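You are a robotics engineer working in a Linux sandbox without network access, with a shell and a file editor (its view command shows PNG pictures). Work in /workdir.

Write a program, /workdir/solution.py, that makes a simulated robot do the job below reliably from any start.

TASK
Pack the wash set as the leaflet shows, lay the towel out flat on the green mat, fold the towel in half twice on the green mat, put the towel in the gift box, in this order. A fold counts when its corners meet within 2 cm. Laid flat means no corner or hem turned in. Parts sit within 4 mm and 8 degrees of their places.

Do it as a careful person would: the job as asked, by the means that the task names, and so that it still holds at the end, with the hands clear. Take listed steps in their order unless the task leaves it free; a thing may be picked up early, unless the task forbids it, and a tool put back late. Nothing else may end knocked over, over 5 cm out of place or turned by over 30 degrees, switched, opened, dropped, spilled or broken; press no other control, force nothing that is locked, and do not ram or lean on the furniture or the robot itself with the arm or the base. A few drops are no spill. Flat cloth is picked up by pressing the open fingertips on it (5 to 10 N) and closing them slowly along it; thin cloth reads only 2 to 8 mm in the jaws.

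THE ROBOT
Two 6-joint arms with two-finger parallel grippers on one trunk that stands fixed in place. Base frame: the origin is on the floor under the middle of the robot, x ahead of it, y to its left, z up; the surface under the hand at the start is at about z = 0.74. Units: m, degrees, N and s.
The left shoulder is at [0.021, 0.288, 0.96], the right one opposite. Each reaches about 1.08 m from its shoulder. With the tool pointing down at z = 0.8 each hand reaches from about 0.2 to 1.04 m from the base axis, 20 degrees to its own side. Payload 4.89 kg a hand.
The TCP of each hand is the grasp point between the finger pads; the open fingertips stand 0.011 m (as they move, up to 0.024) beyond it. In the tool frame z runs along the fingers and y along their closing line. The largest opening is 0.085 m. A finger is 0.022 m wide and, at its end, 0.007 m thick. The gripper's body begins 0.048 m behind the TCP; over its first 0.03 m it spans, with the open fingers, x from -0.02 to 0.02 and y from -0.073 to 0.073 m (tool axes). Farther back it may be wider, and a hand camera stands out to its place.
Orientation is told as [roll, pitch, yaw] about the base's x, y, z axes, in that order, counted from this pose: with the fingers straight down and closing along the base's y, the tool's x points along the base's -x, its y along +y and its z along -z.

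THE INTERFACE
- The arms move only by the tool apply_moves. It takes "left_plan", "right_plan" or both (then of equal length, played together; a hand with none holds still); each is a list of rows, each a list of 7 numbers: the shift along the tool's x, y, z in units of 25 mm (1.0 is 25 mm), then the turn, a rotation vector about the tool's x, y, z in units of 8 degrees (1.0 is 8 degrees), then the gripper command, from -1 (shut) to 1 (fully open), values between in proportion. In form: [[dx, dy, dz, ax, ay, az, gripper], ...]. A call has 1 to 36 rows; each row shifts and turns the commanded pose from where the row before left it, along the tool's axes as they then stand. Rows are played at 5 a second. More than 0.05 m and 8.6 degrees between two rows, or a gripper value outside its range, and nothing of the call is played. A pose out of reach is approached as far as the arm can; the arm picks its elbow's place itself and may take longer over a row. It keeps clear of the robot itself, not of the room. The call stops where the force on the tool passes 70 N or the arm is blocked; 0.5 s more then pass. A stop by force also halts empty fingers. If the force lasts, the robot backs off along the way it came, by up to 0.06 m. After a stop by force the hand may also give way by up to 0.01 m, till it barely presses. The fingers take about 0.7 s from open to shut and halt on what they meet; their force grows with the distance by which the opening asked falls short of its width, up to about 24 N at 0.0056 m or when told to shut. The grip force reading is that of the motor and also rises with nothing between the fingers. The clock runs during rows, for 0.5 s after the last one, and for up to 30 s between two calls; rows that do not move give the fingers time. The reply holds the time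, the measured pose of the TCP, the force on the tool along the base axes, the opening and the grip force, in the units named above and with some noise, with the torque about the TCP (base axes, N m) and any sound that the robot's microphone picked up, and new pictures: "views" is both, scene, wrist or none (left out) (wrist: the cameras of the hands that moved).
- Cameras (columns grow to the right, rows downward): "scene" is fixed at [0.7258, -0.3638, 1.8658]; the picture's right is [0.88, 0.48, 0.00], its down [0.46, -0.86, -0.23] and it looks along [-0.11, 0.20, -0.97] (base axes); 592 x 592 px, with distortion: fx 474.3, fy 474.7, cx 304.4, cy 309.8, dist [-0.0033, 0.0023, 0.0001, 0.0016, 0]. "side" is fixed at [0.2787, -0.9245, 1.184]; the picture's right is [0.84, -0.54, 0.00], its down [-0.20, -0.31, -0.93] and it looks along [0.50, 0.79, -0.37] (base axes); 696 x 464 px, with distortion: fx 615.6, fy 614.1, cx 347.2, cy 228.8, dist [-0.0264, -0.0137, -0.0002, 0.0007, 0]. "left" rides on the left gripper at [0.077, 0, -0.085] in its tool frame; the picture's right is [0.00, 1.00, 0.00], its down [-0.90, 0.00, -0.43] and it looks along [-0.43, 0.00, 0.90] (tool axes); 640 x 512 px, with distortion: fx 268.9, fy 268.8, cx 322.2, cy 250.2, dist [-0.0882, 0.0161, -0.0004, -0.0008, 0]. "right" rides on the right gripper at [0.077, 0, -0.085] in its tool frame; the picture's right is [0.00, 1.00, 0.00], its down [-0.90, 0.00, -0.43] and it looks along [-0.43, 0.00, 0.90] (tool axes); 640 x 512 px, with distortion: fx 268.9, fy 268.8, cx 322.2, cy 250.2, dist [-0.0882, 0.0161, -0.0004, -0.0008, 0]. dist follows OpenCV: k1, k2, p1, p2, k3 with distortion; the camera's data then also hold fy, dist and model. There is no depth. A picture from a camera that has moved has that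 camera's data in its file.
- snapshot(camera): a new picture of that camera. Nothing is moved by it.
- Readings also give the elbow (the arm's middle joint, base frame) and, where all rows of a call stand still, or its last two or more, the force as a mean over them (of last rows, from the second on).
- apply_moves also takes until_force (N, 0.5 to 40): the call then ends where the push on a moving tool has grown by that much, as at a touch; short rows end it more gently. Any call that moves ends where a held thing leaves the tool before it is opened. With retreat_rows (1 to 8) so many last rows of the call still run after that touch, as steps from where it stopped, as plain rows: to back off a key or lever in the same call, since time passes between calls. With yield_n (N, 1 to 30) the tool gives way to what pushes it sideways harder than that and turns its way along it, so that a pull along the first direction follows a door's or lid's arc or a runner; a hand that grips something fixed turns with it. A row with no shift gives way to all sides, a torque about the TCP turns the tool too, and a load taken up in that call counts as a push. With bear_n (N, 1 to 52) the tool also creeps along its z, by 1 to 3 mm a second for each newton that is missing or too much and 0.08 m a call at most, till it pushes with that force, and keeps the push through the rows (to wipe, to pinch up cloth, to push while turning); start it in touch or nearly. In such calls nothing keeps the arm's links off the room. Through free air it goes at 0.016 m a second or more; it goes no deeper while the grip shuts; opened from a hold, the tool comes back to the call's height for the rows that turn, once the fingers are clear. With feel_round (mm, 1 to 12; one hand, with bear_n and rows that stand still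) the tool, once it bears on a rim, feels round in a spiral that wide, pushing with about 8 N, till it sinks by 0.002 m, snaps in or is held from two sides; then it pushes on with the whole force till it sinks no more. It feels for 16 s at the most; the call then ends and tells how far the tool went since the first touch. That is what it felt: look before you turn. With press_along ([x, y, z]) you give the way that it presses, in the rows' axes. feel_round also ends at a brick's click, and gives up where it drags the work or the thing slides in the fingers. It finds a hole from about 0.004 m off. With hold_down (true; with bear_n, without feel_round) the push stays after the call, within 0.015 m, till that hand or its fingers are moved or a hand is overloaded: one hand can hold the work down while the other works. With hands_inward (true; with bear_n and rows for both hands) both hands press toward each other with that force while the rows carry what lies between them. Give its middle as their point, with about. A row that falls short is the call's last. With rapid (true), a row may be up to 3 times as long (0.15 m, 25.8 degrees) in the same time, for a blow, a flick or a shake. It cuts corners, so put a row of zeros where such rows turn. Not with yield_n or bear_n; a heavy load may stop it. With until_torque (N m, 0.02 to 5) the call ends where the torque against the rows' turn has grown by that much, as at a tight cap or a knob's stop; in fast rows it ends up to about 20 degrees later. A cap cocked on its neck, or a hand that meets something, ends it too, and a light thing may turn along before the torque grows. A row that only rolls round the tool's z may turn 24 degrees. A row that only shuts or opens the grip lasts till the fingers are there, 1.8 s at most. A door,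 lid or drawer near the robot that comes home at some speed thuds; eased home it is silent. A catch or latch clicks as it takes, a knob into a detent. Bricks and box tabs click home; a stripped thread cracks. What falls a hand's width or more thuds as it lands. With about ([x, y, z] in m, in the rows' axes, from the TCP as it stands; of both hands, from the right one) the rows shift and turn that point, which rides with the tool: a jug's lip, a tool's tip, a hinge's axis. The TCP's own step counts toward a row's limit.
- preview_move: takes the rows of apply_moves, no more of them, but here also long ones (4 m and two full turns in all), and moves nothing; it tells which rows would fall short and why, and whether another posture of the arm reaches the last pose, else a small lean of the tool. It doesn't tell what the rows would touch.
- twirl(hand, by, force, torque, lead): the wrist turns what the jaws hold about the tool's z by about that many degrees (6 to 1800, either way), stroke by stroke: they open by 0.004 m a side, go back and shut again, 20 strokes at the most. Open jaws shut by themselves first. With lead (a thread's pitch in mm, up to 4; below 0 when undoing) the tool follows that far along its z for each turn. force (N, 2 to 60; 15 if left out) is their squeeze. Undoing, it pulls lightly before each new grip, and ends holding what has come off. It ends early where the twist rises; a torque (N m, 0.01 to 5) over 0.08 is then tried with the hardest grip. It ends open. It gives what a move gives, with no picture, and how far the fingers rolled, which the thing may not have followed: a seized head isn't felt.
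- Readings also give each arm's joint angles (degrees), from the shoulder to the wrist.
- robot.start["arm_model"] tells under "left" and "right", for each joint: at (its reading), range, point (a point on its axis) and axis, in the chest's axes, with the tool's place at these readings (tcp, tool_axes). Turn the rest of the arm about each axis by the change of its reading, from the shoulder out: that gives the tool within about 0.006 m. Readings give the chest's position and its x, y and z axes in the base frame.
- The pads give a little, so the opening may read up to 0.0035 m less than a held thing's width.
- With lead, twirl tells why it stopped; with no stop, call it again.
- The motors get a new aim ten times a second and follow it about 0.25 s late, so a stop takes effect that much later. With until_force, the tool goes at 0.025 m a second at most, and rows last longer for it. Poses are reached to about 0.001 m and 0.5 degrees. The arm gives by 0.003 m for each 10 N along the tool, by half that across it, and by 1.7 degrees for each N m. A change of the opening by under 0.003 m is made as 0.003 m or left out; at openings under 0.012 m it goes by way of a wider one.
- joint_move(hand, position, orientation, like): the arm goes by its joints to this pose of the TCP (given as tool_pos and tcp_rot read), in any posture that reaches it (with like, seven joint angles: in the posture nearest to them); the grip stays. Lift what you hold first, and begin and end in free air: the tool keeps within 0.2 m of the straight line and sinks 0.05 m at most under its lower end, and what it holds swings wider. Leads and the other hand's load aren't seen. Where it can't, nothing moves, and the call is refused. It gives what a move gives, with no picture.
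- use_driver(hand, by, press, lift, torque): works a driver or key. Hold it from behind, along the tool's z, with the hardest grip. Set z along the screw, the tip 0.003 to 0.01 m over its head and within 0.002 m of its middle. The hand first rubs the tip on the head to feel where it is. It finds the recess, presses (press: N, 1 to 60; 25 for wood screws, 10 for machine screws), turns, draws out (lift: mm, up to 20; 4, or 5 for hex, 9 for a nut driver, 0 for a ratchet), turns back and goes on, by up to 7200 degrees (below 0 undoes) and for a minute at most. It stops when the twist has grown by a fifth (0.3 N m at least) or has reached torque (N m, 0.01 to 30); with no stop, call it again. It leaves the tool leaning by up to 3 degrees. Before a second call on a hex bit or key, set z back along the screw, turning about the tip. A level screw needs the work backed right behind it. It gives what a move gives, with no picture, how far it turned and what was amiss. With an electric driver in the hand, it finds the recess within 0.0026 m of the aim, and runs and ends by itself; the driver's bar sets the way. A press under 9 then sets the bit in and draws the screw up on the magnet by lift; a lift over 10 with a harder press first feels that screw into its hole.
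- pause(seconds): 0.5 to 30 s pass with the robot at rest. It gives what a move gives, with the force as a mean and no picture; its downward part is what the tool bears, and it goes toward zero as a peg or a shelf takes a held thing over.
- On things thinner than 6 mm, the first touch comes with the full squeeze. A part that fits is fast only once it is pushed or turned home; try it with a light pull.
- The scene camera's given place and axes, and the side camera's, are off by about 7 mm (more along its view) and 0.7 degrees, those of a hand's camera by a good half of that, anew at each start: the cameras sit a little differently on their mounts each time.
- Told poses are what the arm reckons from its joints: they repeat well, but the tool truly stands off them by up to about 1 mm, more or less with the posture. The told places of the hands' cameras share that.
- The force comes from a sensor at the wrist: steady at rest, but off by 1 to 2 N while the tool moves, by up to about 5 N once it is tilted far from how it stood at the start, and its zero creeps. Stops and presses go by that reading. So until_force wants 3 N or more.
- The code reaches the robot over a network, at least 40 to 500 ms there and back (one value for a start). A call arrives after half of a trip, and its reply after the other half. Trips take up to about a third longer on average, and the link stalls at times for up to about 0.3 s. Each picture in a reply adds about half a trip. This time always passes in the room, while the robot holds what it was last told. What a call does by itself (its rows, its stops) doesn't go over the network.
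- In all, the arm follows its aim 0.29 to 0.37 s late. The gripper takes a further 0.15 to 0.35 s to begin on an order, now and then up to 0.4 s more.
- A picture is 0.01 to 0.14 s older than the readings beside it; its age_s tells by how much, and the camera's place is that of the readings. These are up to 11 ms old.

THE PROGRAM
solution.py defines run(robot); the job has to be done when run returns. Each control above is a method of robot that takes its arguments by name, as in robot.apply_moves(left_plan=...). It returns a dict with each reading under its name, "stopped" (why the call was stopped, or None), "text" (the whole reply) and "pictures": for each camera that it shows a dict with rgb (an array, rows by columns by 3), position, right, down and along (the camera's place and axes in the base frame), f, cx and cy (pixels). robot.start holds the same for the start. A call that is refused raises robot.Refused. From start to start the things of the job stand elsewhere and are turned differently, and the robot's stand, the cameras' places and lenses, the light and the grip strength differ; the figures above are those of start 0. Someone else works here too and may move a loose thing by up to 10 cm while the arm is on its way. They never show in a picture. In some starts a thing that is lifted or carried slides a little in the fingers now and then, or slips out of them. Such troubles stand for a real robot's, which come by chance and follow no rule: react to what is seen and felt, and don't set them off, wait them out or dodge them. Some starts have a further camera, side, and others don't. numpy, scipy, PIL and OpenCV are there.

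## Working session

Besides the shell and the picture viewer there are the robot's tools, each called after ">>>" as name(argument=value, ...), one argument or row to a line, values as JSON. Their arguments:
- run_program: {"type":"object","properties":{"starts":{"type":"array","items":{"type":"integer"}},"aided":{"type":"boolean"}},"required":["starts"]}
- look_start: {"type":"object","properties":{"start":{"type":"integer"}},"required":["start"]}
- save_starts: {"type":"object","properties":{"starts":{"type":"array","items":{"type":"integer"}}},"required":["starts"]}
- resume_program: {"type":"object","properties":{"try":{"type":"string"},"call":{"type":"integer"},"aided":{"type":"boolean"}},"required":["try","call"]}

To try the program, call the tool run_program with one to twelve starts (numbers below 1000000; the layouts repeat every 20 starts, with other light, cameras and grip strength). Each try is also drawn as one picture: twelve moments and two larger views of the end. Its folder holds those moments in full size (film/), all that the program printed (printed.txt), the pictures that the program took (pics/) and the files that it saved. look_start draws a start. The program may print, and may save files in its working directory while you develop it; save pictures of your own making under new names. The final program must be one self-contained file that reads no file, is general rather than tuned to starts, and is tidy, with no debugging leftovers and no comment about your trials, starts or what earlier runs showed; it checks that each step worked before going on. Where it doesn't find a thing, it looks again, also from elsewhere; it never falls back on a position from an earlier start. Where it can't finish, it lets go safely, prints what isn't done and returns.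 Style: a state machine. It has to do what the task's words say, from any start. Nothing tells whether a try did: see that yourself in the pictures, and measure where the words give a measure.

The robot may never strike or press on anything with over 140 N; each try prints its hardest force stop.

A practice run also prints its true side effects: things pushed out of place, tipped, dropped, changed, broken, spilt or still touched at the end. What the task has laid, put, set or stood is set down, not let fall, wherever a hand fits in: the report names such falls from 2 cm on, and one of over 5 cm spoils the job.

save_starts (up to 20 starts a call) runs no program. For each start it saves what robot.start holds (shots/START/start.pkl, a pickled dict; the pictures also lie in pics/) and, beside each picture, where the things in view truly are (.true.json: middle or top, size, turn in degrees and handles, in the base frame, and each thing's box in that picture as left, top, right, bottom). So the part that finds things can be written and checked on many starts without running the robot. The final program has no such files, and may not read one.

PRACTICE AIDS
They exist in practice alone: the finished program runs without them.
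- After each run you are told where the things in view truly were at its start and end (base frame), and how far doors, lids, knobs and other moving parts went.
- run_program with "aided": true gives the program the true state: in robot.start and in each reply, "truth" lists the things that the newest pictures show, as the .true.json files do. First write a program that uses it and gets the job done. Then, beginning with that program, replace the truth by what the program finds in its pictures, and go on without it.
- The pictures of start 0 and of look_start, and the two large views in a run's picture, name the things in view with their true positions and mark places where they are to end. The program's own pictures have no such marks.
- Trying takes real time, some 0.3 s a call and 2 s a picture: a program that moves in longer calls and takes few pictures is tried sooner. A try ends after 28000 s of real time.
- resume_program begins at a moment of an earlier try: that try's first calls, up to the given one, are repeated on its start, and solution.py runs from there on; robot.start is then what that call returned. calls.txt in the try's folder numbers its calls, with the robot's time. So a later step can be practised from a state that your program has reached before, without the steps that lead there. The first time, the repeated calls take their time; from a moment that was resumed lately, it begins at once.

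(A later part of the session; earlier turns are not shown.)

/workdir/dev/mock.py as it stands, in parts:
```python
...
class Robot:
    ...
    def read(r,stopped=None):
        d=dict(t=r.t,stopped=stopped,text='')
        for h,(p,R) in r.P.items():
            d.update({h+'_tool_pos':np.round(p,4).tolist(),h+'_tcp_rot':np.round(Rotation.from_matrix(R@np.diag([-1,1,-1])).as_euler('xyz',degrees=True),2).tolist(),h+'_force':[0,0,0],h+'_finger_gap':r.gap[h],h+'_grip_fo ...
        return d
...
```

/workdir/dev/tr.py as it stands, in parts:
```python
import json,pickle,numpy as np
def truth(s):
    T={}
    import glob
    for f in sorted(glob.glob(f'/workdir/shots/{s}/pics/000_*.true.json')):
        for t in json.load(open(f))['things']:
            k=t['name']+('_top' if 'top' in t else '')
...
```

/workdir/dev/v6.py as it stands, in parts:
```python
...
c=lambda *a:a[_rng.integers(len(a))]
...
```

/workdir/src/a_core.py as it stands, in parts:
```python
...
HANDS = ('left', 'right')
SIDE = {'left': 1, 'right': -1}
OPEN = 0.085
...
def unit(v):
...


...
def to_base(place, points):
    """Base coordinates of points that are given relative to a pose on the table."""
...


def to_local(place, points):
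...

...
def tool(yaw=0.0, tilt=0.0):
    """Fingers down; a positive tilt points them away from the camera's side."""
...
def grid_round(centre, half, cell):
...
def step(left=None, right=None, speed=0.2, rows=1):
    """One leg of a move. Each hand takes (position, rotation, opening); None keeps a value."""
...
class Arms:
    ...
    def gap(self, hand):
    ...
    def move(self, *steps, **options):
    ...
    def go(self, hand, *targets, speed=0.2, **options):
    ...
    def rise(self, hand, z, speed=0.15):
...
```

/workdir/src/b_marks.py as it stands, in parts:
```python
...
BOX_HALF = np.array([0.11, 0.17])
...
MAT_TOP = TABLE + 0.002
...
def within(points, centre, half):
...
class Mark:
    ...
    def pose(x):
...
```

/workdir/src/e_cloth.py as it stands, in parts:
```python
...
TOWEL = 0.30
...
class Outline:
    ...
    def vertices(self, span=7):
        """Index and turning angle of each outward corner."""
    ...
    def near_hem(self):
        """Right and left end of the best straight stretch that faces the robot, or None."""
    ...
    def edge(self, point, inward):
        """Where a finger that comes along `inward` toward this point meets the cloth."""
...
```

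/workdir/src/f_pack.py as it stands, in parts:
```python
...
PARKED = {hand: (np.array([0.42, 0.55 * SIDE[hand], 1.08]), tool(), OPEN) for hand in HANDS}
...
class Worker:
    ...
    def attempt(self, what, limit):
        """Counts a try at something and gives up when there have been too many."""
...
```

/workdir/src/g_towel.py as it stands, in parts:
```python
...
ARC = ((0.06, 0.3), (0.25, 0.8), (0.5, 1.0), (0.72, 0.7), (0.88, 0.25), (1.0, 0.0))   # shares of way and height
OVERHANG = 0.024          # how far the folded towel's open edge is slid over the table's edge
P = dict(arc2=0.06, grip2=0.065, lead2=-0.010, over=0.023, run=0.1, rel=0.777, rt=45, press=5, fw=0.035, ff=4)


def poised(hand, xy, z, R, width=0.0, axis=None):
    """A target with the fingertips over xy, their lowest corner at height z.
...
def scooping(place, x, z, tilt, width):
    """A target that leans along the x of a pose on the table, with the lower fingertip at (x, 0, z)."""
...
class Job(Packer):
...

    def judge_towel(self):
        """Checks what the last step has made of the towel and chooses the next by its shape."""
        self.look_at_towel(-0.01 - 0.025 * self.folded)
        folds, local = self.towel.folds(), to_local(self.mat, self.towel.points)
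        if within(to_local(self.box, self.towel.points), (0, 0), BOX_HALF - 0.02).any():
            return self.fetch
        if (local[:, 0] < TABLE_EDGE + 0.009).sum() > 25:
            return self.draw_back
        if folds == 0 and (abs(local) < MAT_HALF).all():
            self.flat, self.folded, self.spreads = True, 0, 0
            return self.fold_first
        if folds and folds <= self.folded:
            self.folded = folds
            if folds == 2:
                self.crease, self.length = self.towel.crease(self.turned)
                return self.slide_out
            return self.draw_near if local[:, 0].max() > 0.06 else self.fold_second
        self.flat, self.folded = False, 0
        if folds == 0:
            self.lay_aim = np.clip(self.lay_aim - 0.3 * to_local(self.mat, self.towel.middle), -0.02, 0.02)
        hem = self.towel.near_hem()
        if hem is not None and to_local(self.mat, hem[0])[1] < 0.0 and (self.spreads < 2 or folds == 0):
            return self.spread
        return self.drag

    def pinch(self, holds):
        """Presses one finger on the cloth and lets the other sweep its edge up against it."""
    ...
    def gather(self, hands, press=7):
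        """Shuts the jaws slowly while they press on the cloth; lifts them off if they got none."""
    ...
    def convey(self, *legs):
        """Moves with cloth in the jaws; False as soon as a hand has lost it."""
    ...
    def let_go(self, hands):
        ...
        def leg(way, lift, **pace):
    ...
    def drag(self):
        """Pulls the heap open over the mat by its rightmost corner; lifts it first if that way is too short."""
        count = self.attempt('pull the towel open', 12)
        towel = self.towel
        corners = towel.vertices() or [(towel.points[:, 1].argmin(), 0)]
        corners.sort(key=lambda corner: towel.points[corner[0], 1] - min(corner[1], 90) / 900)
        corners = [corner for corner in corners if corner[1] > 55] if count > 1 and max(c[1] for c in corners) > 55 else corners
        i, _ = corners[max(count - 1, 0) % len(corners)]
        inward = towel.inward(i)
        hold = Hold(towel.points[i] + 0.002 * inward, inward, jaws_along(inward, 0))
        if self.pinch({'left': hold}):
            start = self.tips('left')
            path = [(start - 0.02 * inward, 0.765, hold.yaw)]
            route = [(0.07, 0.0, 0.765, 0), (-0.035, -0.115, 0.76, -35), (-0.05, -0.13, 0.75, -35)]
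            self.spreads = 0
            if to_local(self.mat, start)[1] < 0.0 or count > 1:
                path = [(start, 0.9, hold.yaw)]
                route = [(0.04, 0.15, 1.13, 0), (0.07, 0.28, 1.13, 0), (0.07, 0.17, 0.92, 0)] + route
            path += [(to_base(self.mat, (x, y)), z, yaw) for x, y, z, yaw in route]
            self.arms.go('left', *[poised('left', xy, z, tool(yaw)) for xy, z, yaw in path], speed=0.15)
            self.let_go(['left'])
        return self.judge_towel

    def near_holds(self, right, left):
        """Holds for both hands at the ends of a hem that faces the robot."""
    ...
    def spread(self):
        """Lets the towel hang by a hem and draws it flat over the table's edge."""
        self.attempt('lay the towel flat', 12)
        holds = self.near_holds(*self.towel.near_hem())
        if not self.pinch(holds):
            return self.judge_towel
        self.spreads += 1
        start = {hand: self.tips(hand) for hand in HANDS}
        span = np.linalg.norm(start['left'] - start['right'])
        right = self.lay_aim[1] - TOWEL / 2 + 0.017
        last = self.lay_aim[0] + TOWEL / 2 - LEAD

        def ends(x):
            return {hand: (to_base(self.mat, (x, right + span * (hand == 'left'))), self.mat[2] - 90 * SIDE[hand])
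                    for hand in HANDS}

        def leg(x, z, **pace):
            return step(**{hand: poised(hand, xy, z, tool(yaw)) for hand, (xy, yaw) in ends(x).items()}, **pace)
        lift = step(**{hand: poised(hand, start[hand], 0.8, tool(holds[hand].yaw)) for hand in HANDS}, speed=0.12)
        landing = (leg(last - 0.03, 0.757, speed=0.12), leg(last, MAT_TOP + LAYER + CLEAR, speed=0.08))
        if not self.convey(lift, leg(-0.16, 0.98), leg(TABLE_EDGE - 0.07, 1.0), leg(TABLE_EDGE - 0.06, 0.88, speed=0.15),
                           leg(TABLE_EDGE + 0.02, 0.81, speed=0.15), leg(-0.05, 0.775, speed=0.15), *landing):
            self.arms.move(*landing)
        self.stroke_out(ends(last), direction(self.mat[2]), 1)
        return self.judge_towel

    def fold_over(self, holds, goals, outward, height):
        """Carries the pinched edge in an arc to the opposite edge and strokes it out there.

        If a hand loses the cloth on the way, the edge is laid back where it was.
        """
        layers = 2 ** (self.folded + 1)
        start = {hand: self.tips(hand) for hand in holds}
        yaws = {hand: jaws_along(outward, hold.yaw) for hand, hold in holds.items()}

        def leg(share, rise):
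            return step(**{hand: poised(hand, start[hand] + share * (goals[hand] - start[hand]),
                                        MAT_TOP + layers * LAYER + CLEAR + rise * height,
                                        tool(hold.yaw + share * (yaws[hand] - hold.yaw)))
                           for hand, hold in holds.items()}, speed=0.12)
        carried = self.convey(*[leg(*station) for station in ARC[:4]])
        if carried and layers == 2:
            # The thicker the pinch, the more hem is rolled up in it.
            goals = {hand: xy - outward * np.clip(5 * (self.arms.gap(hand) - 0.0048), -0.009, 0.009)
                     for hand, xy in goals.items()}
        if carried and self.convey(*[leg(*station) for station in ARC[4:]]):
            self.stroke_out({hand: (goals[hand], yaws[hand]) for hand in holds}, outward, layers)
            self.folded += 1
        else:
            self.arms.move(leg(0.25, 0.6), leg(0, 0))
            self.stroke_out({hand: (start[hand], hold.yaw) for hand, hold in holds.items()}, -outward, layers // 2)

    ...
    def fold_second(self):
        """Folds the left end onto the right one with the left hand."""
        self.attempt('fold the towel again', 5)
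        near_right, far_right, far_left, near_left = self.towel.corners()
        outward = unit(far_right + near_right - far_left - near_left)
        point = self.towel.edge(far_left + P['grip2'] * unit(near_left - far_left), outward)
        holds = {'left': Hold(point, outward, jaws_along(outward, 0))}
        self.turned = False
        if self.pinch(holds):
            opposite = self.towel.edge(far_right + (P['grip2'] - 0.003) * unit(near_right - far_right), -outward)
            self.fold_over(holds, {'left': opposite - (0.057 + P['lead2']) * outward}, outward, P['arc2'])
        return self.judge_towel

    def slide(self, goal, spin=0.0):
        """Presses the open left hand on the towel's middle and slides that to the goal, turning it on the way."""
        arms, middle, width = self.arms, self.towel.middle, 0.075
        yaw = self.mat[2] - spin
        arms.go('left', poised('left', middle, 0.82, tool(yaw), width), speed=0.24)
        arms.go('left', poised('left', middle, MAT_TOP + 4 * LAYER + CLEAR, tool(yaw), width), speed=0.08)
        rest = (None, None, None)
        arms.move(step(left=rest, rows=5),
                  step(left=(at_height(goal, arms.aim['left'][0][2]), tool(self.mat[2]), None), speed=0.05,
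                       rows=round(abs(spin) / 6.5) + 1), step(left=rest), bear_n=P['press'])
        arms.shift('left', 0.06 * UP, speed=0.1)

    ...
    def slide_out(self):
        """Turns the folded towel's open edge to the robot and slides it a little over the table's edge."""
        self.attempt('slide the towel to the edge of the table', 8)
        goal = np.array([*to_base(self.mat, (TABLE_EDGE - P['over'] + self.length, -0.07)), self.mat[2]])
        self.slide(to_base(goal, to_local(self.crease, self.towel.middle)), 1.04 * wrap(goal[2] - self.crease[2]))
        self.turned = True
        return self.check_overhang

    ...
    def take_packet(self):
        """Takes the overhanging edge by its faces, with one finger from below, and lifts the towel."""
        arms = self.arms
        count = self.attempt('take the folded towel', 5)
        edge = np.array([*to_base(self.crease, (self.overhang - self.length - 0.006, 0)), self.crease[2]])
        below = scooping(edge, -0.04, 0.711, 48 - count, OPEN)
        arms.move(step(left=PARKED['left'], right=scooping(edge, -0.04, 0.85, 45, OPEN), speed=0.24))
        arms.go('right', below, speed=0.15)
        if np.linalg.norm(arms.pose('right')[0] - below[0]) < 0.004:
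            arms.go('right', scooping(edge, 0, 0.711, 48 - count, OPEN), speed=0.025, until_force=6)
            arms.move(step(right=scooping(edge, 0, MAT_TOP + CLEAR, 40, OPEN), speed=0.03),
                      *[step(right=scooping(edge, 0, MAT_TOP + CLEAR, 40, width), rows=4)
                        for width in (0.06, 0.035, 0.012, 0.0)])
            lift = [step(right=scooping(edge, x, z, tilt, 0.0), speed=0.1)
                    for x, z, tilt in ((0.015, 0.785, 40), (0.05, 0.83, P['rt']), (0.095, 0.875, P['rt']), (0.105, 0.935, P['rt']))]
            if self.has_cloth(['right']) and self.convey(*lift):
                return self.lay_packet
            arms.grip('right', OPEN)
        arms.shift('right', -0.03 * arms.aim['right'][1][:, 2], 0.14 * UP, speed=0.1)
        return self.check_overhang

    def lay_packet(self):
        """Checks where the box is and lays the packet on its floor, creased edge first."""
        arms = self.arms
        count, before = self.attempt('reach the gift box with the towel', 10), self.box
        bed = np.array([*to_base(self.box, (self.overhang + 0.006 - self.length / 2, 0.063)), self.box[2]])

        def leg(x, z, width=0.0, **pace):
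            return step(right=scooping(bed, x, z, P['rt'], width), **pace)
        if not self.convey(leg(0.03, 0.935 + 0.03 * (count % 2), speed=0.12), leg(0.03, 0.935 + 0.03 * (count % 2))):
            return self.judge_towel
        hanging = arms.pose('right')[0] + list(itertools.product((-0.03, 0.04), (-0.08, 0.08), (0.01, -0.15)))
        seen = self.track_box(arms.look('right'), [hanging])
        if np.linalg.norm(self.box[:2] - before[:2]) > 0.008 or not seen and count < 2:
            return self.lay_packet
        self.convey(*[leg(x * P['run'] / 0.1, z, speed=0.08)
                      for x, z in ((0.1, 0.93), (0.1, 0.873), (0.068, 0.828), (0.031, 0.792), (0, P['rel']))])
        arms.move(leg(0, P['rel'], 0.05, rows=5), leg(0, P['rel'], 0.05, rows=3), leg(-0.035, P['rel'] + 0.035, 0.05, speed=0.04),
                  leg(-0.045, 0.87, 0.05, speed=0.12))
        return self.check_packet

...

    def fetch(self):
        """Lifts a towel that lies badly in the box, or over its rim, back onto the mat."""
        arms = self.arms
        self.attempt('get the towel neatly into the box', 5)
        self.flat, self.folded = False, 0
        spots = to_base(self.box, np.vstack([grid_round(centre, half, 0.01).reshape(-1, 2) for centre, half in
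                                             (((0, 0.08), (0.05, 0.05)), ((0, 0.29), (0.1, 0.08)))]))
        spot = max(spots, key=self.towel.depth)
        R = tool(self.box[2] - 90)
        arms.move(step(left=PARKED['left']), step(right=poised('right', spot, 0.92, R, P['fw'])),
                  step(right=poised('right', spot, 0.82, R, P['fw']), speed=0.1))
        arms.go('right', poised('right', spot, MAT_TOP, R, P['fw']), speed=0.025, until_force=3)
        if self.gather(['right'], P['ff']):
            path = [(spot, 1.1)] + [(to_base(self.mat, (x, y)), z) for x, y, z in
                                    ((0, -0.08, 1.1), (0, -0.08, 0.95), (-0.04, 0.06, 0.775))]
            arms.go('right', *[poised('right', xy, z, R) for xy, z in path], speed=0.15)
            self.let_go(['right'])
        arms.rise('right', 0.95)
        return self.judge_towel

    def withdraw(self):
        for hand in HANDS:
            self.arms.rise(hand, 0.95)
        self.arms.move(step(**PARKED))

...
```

```bash
cd /workdir; cp src/g_towel.py dev/g_towel_018.py
python3 - <<'E'
import re
p='src/g_towel.py'; s=open(p).read()
def rep(a,b,n=1):
    global s
    assert s.count(a)==n,(a,s.count(a)); s=s.replace(a,b)
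rep("""OVERHANG = 0.024          # how far the folded towel's open edge is slid over the table's edge
P = dict(arc2=0.06, grip2=0.065, lead2=-0.010, over=0.023, run=0.1, rel=0.777, rt=45, press=5, fw=0.035, ff=4)
""","""OVERHANG = 0.023          # how far the folded towel's open edge is slid over the table's edge
""")
rep("P['over']","OVERHANG",2)
rep("P['press']","5")
rep("""        point = self.towel.edge(far_left + P['grip2'] * unit(near_left - far_left), outward)""",
    """        point = self.towel.edge(far_left + 0.05 * unit(near_left - far_left), outward)""")
rep("(P['grip2'] - 0.003)","0.047")
rep("(0.057 + P['lead2']) * outward}, outward, P['arc2'])","0.0455 * outward}, outward, 0.06)")
rep("np.clip(5 * (self.arms.gap(hand) - 0.0048), -0.009, 0.009)","np.clip(4 * (self.arms.gap(hand) - 0.0048), -0.008, 0.008)")
rep("""        below = scooping(edge, -0.04, 0.711, 48 - count, OPEN)
        arms.move(step(left=PARKED['left'], right=scooping(edge, -0.04, 0.85, 45, OPEN), speed=0.24))
        arms.go('right', below, speed=0.15)
        if np.linalg.norm(arms.pose('right')[0] - below[0]) < 0.004:
            arms.go('right', scooping(edge, 0, 0.711, 48 - count, OPEN), speed=0.025, until_force=6)""",
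"""        slant = 47 - count
        below = scooping(edge, -0.034, 0.711, slant, OPEN)
        arms.move(step(left=PARKED['left'], right=scooping(edge, -0.034, 0.85, 45, OPEN), speed=0.24))
        arms.go('right', below, speed=0.15)
        if np.linalg.norm(arms.pose('right')[0] - below[0]) < 0.006:
            arms.go('right', scooping(edge, 0, 0.711, slant, OPEN), speed=0.025, until_force=6)""")
rep("(0.05, 0.83, P['rt']), (0.095, 0.875, P['rt']), (0.105, 0.935, P['rt']))]","(0.05, 0.83, 45), (0.095, 0.875, 45), (0.105, 0.935, 45))]")
rep("scooping(bed, x, z, P['rt'], width)","scooping(bed, x, z, 45, width)")
rep("""        self.convey(*[leg(x * P['run'] / 0.1, z, speed=0.08)
                      for x, z in ((0.1, 0.93), (0.1, 0.873), (0.068, 0.828), (0.031, 0.792), (0, P['rel']))])
        arms.move(leg(0, P['rel'], 0.05, rows=5), leg(0, P['rel'], 0.05, rows=3), leg(-0.035, P['rel'] + 0.035, 0.05, speed=0.04),
                  leg(-0.045, 0.87, 0.05, speed=0.12))""",
"""        self.convey(*[leg(x, z, speed=0.08)
                      for x, z in ((0.1, 0.93), (0.1, 0.873), (0.068, 0.828), (0.031, 0.792), (0, 0.777))])
        arms.move(leg(0, 0.777, 0.05, rows=5), leg(0, 0.777, 0.05, rows=3), leg(-0.035, 0.812, 0.05, speed=0.04),
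                  leg(-0.045, 0.87, 0.05, speed=0.12))""")
# judge
rep("""        if within(to_local(self.box, self.towel.points), (0, 0), BOX_HALF - 0.02).any():
            return self.fetch
""","""        if self.near_box(self.towel.points, -0.02).any():
            return self.unfold
""")
rep("""        self.flat, self.folded = False, 0
        if folds == 0:
            self.lay_aim = np.clip(self.lay_aim - 0.3 * to_local(self.mat, self.towel.middle), -0.02, 0.02)
        hem = self.towel.near_hem()
        if hem is not None and to_local(self.mat, hem[0])[1] < 0.0 and (self.spreads < 2 or folds == 0):
            return self.spread
        return self.drag
""","""        if self.folded and folds != 0:
            return self.unfold
        self.flat, self.folded = False, 0
        if folds == 0:
            self.lay_aim = np.clip(self.lay_aim - 0.3 * to_local(self.mat, self.towel.middle), -0.02, 0.02)
        hem = self.towel.near_hem()
        handy = hem is not None and to_local(self.mat, hem[0])[1] < 0.0 and not self.near_box(hem[0], 0.02)
        return self.spread if handy and (self.spreads < 2 or folds == 0) else self.drag
""")
rep("""    def judge_towel(self):""","""    def near_box(self, points, margin):
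        return within(to_local(self.box, points), (0, 0), BOX_HALF + margin)

    def judge_towel(self):""")
rep("""        corners = towel.vertices() or [(towel.points[:, 1].argmin(), 0)]
        corners.sort(key=lambda corner: towel.points[corner[0], 1] - min(corner[1], 90) / 900)
        corners = [corner for corner in corners if corner[1] > 55] if count > 1 and max(c[1] for c in corners) > 55 else corners
        i, _ = corners[max(count - 1, 0) % len(corners)]
        inward = towel.inward(i)
""","""        corners = sorted((towel.points[i, 1] - min(angle, 90) / 900, i) for i, angle in towel.vertices()
                         if not self.near_box(towel.points[i], 0.04) and (angle > 55 or count < 2))
        if not corners or count % 4 == 3:
            return self.unfold
        _, i = corners[count // 4 % len(corners)]
        inward = towel.inward(i)
""")
rep("""        self.attempt('lay the towel flat', 12)
        holds = self.near_holds(*self.towel.near_hem())
        if not self.pinch(holds):
            return self.judge_towel
        self.spreads += 1
""","""        count = self.attempt('lay the towel flat', 14)
        holds = self.near_holds(*self.towel.near_hem())
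        pinched = self.pinch(holds)
        self.spreads += not self.doubted
        if not pinched:
            return self.judge_towel
""")
rep("right = self.lay_aim[1] - TOWEL / 2 + 0.017","right = self.lay_aim[1] - (span / 2 if count else TOWEL / 2 - 0.017)")
a=s.index("    def fetch(self):"); b=s.index("    def withdraw(self):")
s=s[:a]+'''    def unfold(self):
        """Starts afresh with a towel that is badly folded or placed: lifts it by its top layer onto the mat."""
        arms = self.arms
        count = self.attempt('get the towel open again', 7)
        self.flat, self.folded, self.spreads = False, 0, 0
        spots = grid_round(self.towel.middle, (0.1, 0.1), 0.01).reshape(-1, 2)
        free = ~self.near_box(spots, 0.04) | within(to_local(self.box, spots), (0, 0.08), (0.05, 0.05))
        spot = max(spots[free], key=self.towel.depth, default=self.towel.middle)
        hand = 'right' if to_local(self.mat, spot)[1] < -0.1 else 'left'
        R, width = tool(self.box[2] + 90 * SIDE[hand]), 0.036 + 0.005 * (count % 3)
        arms.move(step(**{other: PARKED[other] for other in HANDS if other != hand}),
                  step(**{hand: poised(hand, spot, 0.92, R, width)}),
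                  step(**{hand: poised(hand, spot, 0.82, R, width)}, speed=0.1))
        arms.go(hand, poised(hand, spot, MAT_TOP, R, width), speed=0.025, until_force=3)
        if self.gather([hand], 4):
            path = [(spot, 1.1)] + [(to_base(self.mat, (x, y)), z) for x, y, z in
                                    ((0, -0.05, 1.1), (0, -0.05, 0.95), (-0.04, 0.09, 0.775))]
            arms.go(hand, *[poised(hand, xy, z, R) for xy, z in path], speed=0.15)
            self.let_go([hand])
        arms.rise(hand, 0.95)
        return self.judge_towel

'''+s[b:]
open(p,'w').write(s)
E
grep -n "P\[" src/g_towel.py; sed -n 1,60p dev/lib.py; cat dev/cy.py; grep -n "let_go\|STATE" runs/018_start8/log.txt | sed -n 1,80p | cut -c1-330 | grep -n -B3 -A1 "stop\|70" | head -30
```

```text
import sys,os,glob,pickle,json,time
sys.path.insert(0,'/workdir/dev')
for _f in sorted(glob.glob('/workdir/src/[a-g]_*.py')): exec(compile(open(_f).read(),_f,'exec'))
from cam import start,loadpic,pics,grid,label,save,ortho
from tr import truth
TN={'mug':'tooth mug','shampoo':'shampoo bottle','shower gel':'shower gel bottle','toothpaste':'toothpaste tube','toothbrush':'travel toothbrush','soap':'guest soap','floss':'floss pack'}
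def tbox(s):
    m=truth(s%20)['green mat_top']['top']; return np.array([m[0]+.055,m[1]-.385,0.])
def tplaces(s):
    T=truth(s%20); return {n:np.array([*T[k]['centre'][:2],T[k]['yaw']]) for n,k in TN.items() if k in T}
def load(run):
    """pictures of a run made with dbg.py: list of (meta, picture)"""
    M=pickle.load(open(f'/workdir/runs/{run}/meta.pkl','rb'))
    P=[p for p in pics(run) if not os.path.basename(p).startswith('000_')]
    return [(m,p) for m,p in zip(M,P)]
def ttp(m,n): t=m['truth'][TN[n]]; return np.array([*t['centre'][:2],t['yaw']])
def mview(m,p,mount=None):
    v=View(loadpic(p),m['mount'] if mount is None else mount); r=m['reading']; h=m['camera']
    if h in HANDS:
        v.tool=(np.array(r[h+'_tool_pos']),orientation(r[h+'_tcp_rot'])); v.gap=r[h+'_finger_gap']; v.hide(finger_hulls(v.tool,v.gap),3)
    return v
def overlay(v,item,pose,size=270,zoom=2,col=(255,0,0)):
    P,N=outline_of(item,pose,v); uv=v.project(pose[0]+P@pose[1].T); c=v.project(pose[0]+pose[1][:,2]*item.height*.6)
    o=c-size/2/zoom; M=np.array([[zoom,0,-o[0]*zoom],[0,zoom,-o[1]*zoom]],float)
    im=cv2.warpAffine(v.rgb,M,(size,size),flags=cv2.INTER_CUBIC)
    for q in ((uv-o)*zoom)[::2]:
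        x,y=np.round(q).astype(int)
        if 0<=x<size and 0<=y<size: im[y,x]=col
    return im
def recal(r):
    f=f'/tmp/cal_{r}.pkl'
    if not os.path.exists(f):
        L=load(r); V=[View(loadpic(p)) for m,p in L if m['tag']=='run:cal' and m['camera']=='right']
        pickle.dump(fit_mark(V,insert_mark(POCKETS),tbox(int(r.split('start')[1])),(.009,.006,.004,.002,.002),True),open(f,'wb'))
    return pickle.load(open(f,'rb'))
def runs_of(k): return sorted(os.path.basename(d) for d in glob.glob(f'/workdir/runs/{k}_*'))
def white_of(r):
    L=load(r); box,mount,_=recal(r); v=View(loadpic([p for m,p in L if m['tag']=='run:cal'][3]),mount)
    return chroma(np.median(v.plan(v.rgb,grid_round(box[:2]+[.03,-.11],(.008,.04),.002),INSERT_TOP).reshape(-1,3),0))
"""per-cycle towel summary: cy.py RUN [P keys]; montage of last looks -> v/a.png ; seq mode: cy.py RUN seq S"""
from lib import *
mm=lambda a:' '.join('%d,%d'%tuple(x) for x in np.round(np.array(a).reshape(-1,2)*1000))
def tile(m,p,mat,c,half,res,lab):
    v=mview(m,p); g=to_base(mat,grid_round(c,half,res))[::-1,::-1]; im=np.ascontiguousarray(v.plan(v.rgb,g,0.752))
    for q in m['truth'].get('towel',{}).get('own_corners',[]): cv2.circle(im,tuple(int(round(x)) for x in ((np.add(c,half)-to_local(mat,np.array(q)))/res)[::-1]),2,(255,0,0))
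    return label(im,lab)
def looks(r):
    return [(m,p) for m,p in load(r) if m['tag'].startswith('T') and ':' not in m['tag'] and m['camera']!='scene' and m['reading'][m['camera']+'_tool_pos'][2]>.97 and m['tag']!='Tlay_packet']
def cycles(r):
    L=looks(r); out=[]; log=open(f'/workdir/runs/{r}/log.txt').read().split('\n'); par=None; PP=[]
    for l in log:
        if l.startswith('PARAM'): par=eval(l[6:])
        if l.startswith('  look '): PP.append(par)
    idx={p:i for i,(m,p) in enumerate(load(r))}
    for i,(m,p) in enumerate(L):
        if 'towel' not in m['truth']: continue
        t=m['tag'][1:]
        if t=='fold_first':
            C=np.array(L[i-1][0]['truth']['towel']['own_corners']); k=np.argsort(C[:,1]); order=[*sorted(k[:2],key=lambda i:-C[i,0]),*sorted(k[2:],key=lambda i:C[i,0])]
            out.append(dict(P=PP[idx[p]],s=int(r.split('start')[1]),flat=C[order],flat_l=L[i-1]))
        if out and t in('fold_first','fold_second','check_overhang','check_packet') and not(t=='check_packet' and t in out[-1]):
            out[-1][t]=np.array(m['truth']['towel']['own_corners'])[order]; out[-1][t+'_l']=(m,p)
    return out
spread=lambda C,n=2:np.linalg.norm(C[:,None,:n]-C[None,:,:n],axis=-1).max()*1000
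if __name__=='__main__':
  rows=[]
  if sys.argv[2:3]==['seq']:
    s=int(sys.argv[3]); mat=np.array([*truth(s%20)['green mat_top']['top'][:2],0])
    for i,(m,p) in enumerate(looks(f'{sys.argv[1]}_start{s}')[3:]): rows.append(tile(m,p,mat,(0,0.02),(.25,.42),.003,f'{i} {m["tag"][1:]}'))
    save('a',grid(rows[:42],7)); sys.exit()
  for r in sorted(runs_of(sys.argv[1]),key=lambda r:int(r.split('start')[1])):
    s=int(r.split('start')[1]); mat=np.array([*truth(s%20)['green mat_top']['top'][:2],0])
    for c in cycles(r):
        C=c['fold_first'][:,:2]; line=f'{s:2d} R {mm(C[1]-C[0])} L {mm(C[2]-C[3])}'
        if 'fold_second' in c: C=c['fold_second'][:,:2]; line+=f' |F2 {mm(C[1:]-C[0])} ={spread(C):.0f}'; rows.append(tile(*c['fold_second_l'],mat,(-.06,-.07),(.12,.12),.0015,f'{s} F2'))
        if 'check_packet' in c:
            C=c['check_packet']; line+=f' |box {mm(to_local(np.array([0,0,-90]),C[1:]-C[0]))} ={spread(C):.0f}/{spread(C,3):.0f} at {mm(c["check_packet_l"][0]["truth"]["towel"]["centre"][:2]-mat[:2]-(.055,-.323))}'
            rows.append(tile(*c['check_packet_l'],mat,(.055,-.323),(.12,.12),.0015,f'{s} {spread(C):.0f}'))
        print(line,' '.join(f'{k}={c["P"][k]}' for k in sys.argv[2:]))
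  save('a',grid(rows,12))
22-169:STATE check_packet None
23-176:STATE judge_towel None
24-182:STATE fetch None
25:187:  [let_go] t=256.3/688 r p=[0.8262, 0.1139, 0.7962] r=[7.0, 4.2, -89.6] F=[0.0, -0.3, -0.2] gap=0.0448 gf=0.1 stopped in row 3 (right hand): the force on the tool passed its limit at 70 N (the readings are from after the stop); the commanded pose is now the measured one
26-189:STATE judge_towel None
27-195:STATE drag None
28:202:  [let_go] t=274.0/708 l p=[0.8589, 0.0611, 1.0005] r=[-9.1, 8.2, 17.8] F=[-0.3, 0.6, -0.2] gap=0.0452 gf=0.1 
29-204:STATE judge_towel None
```

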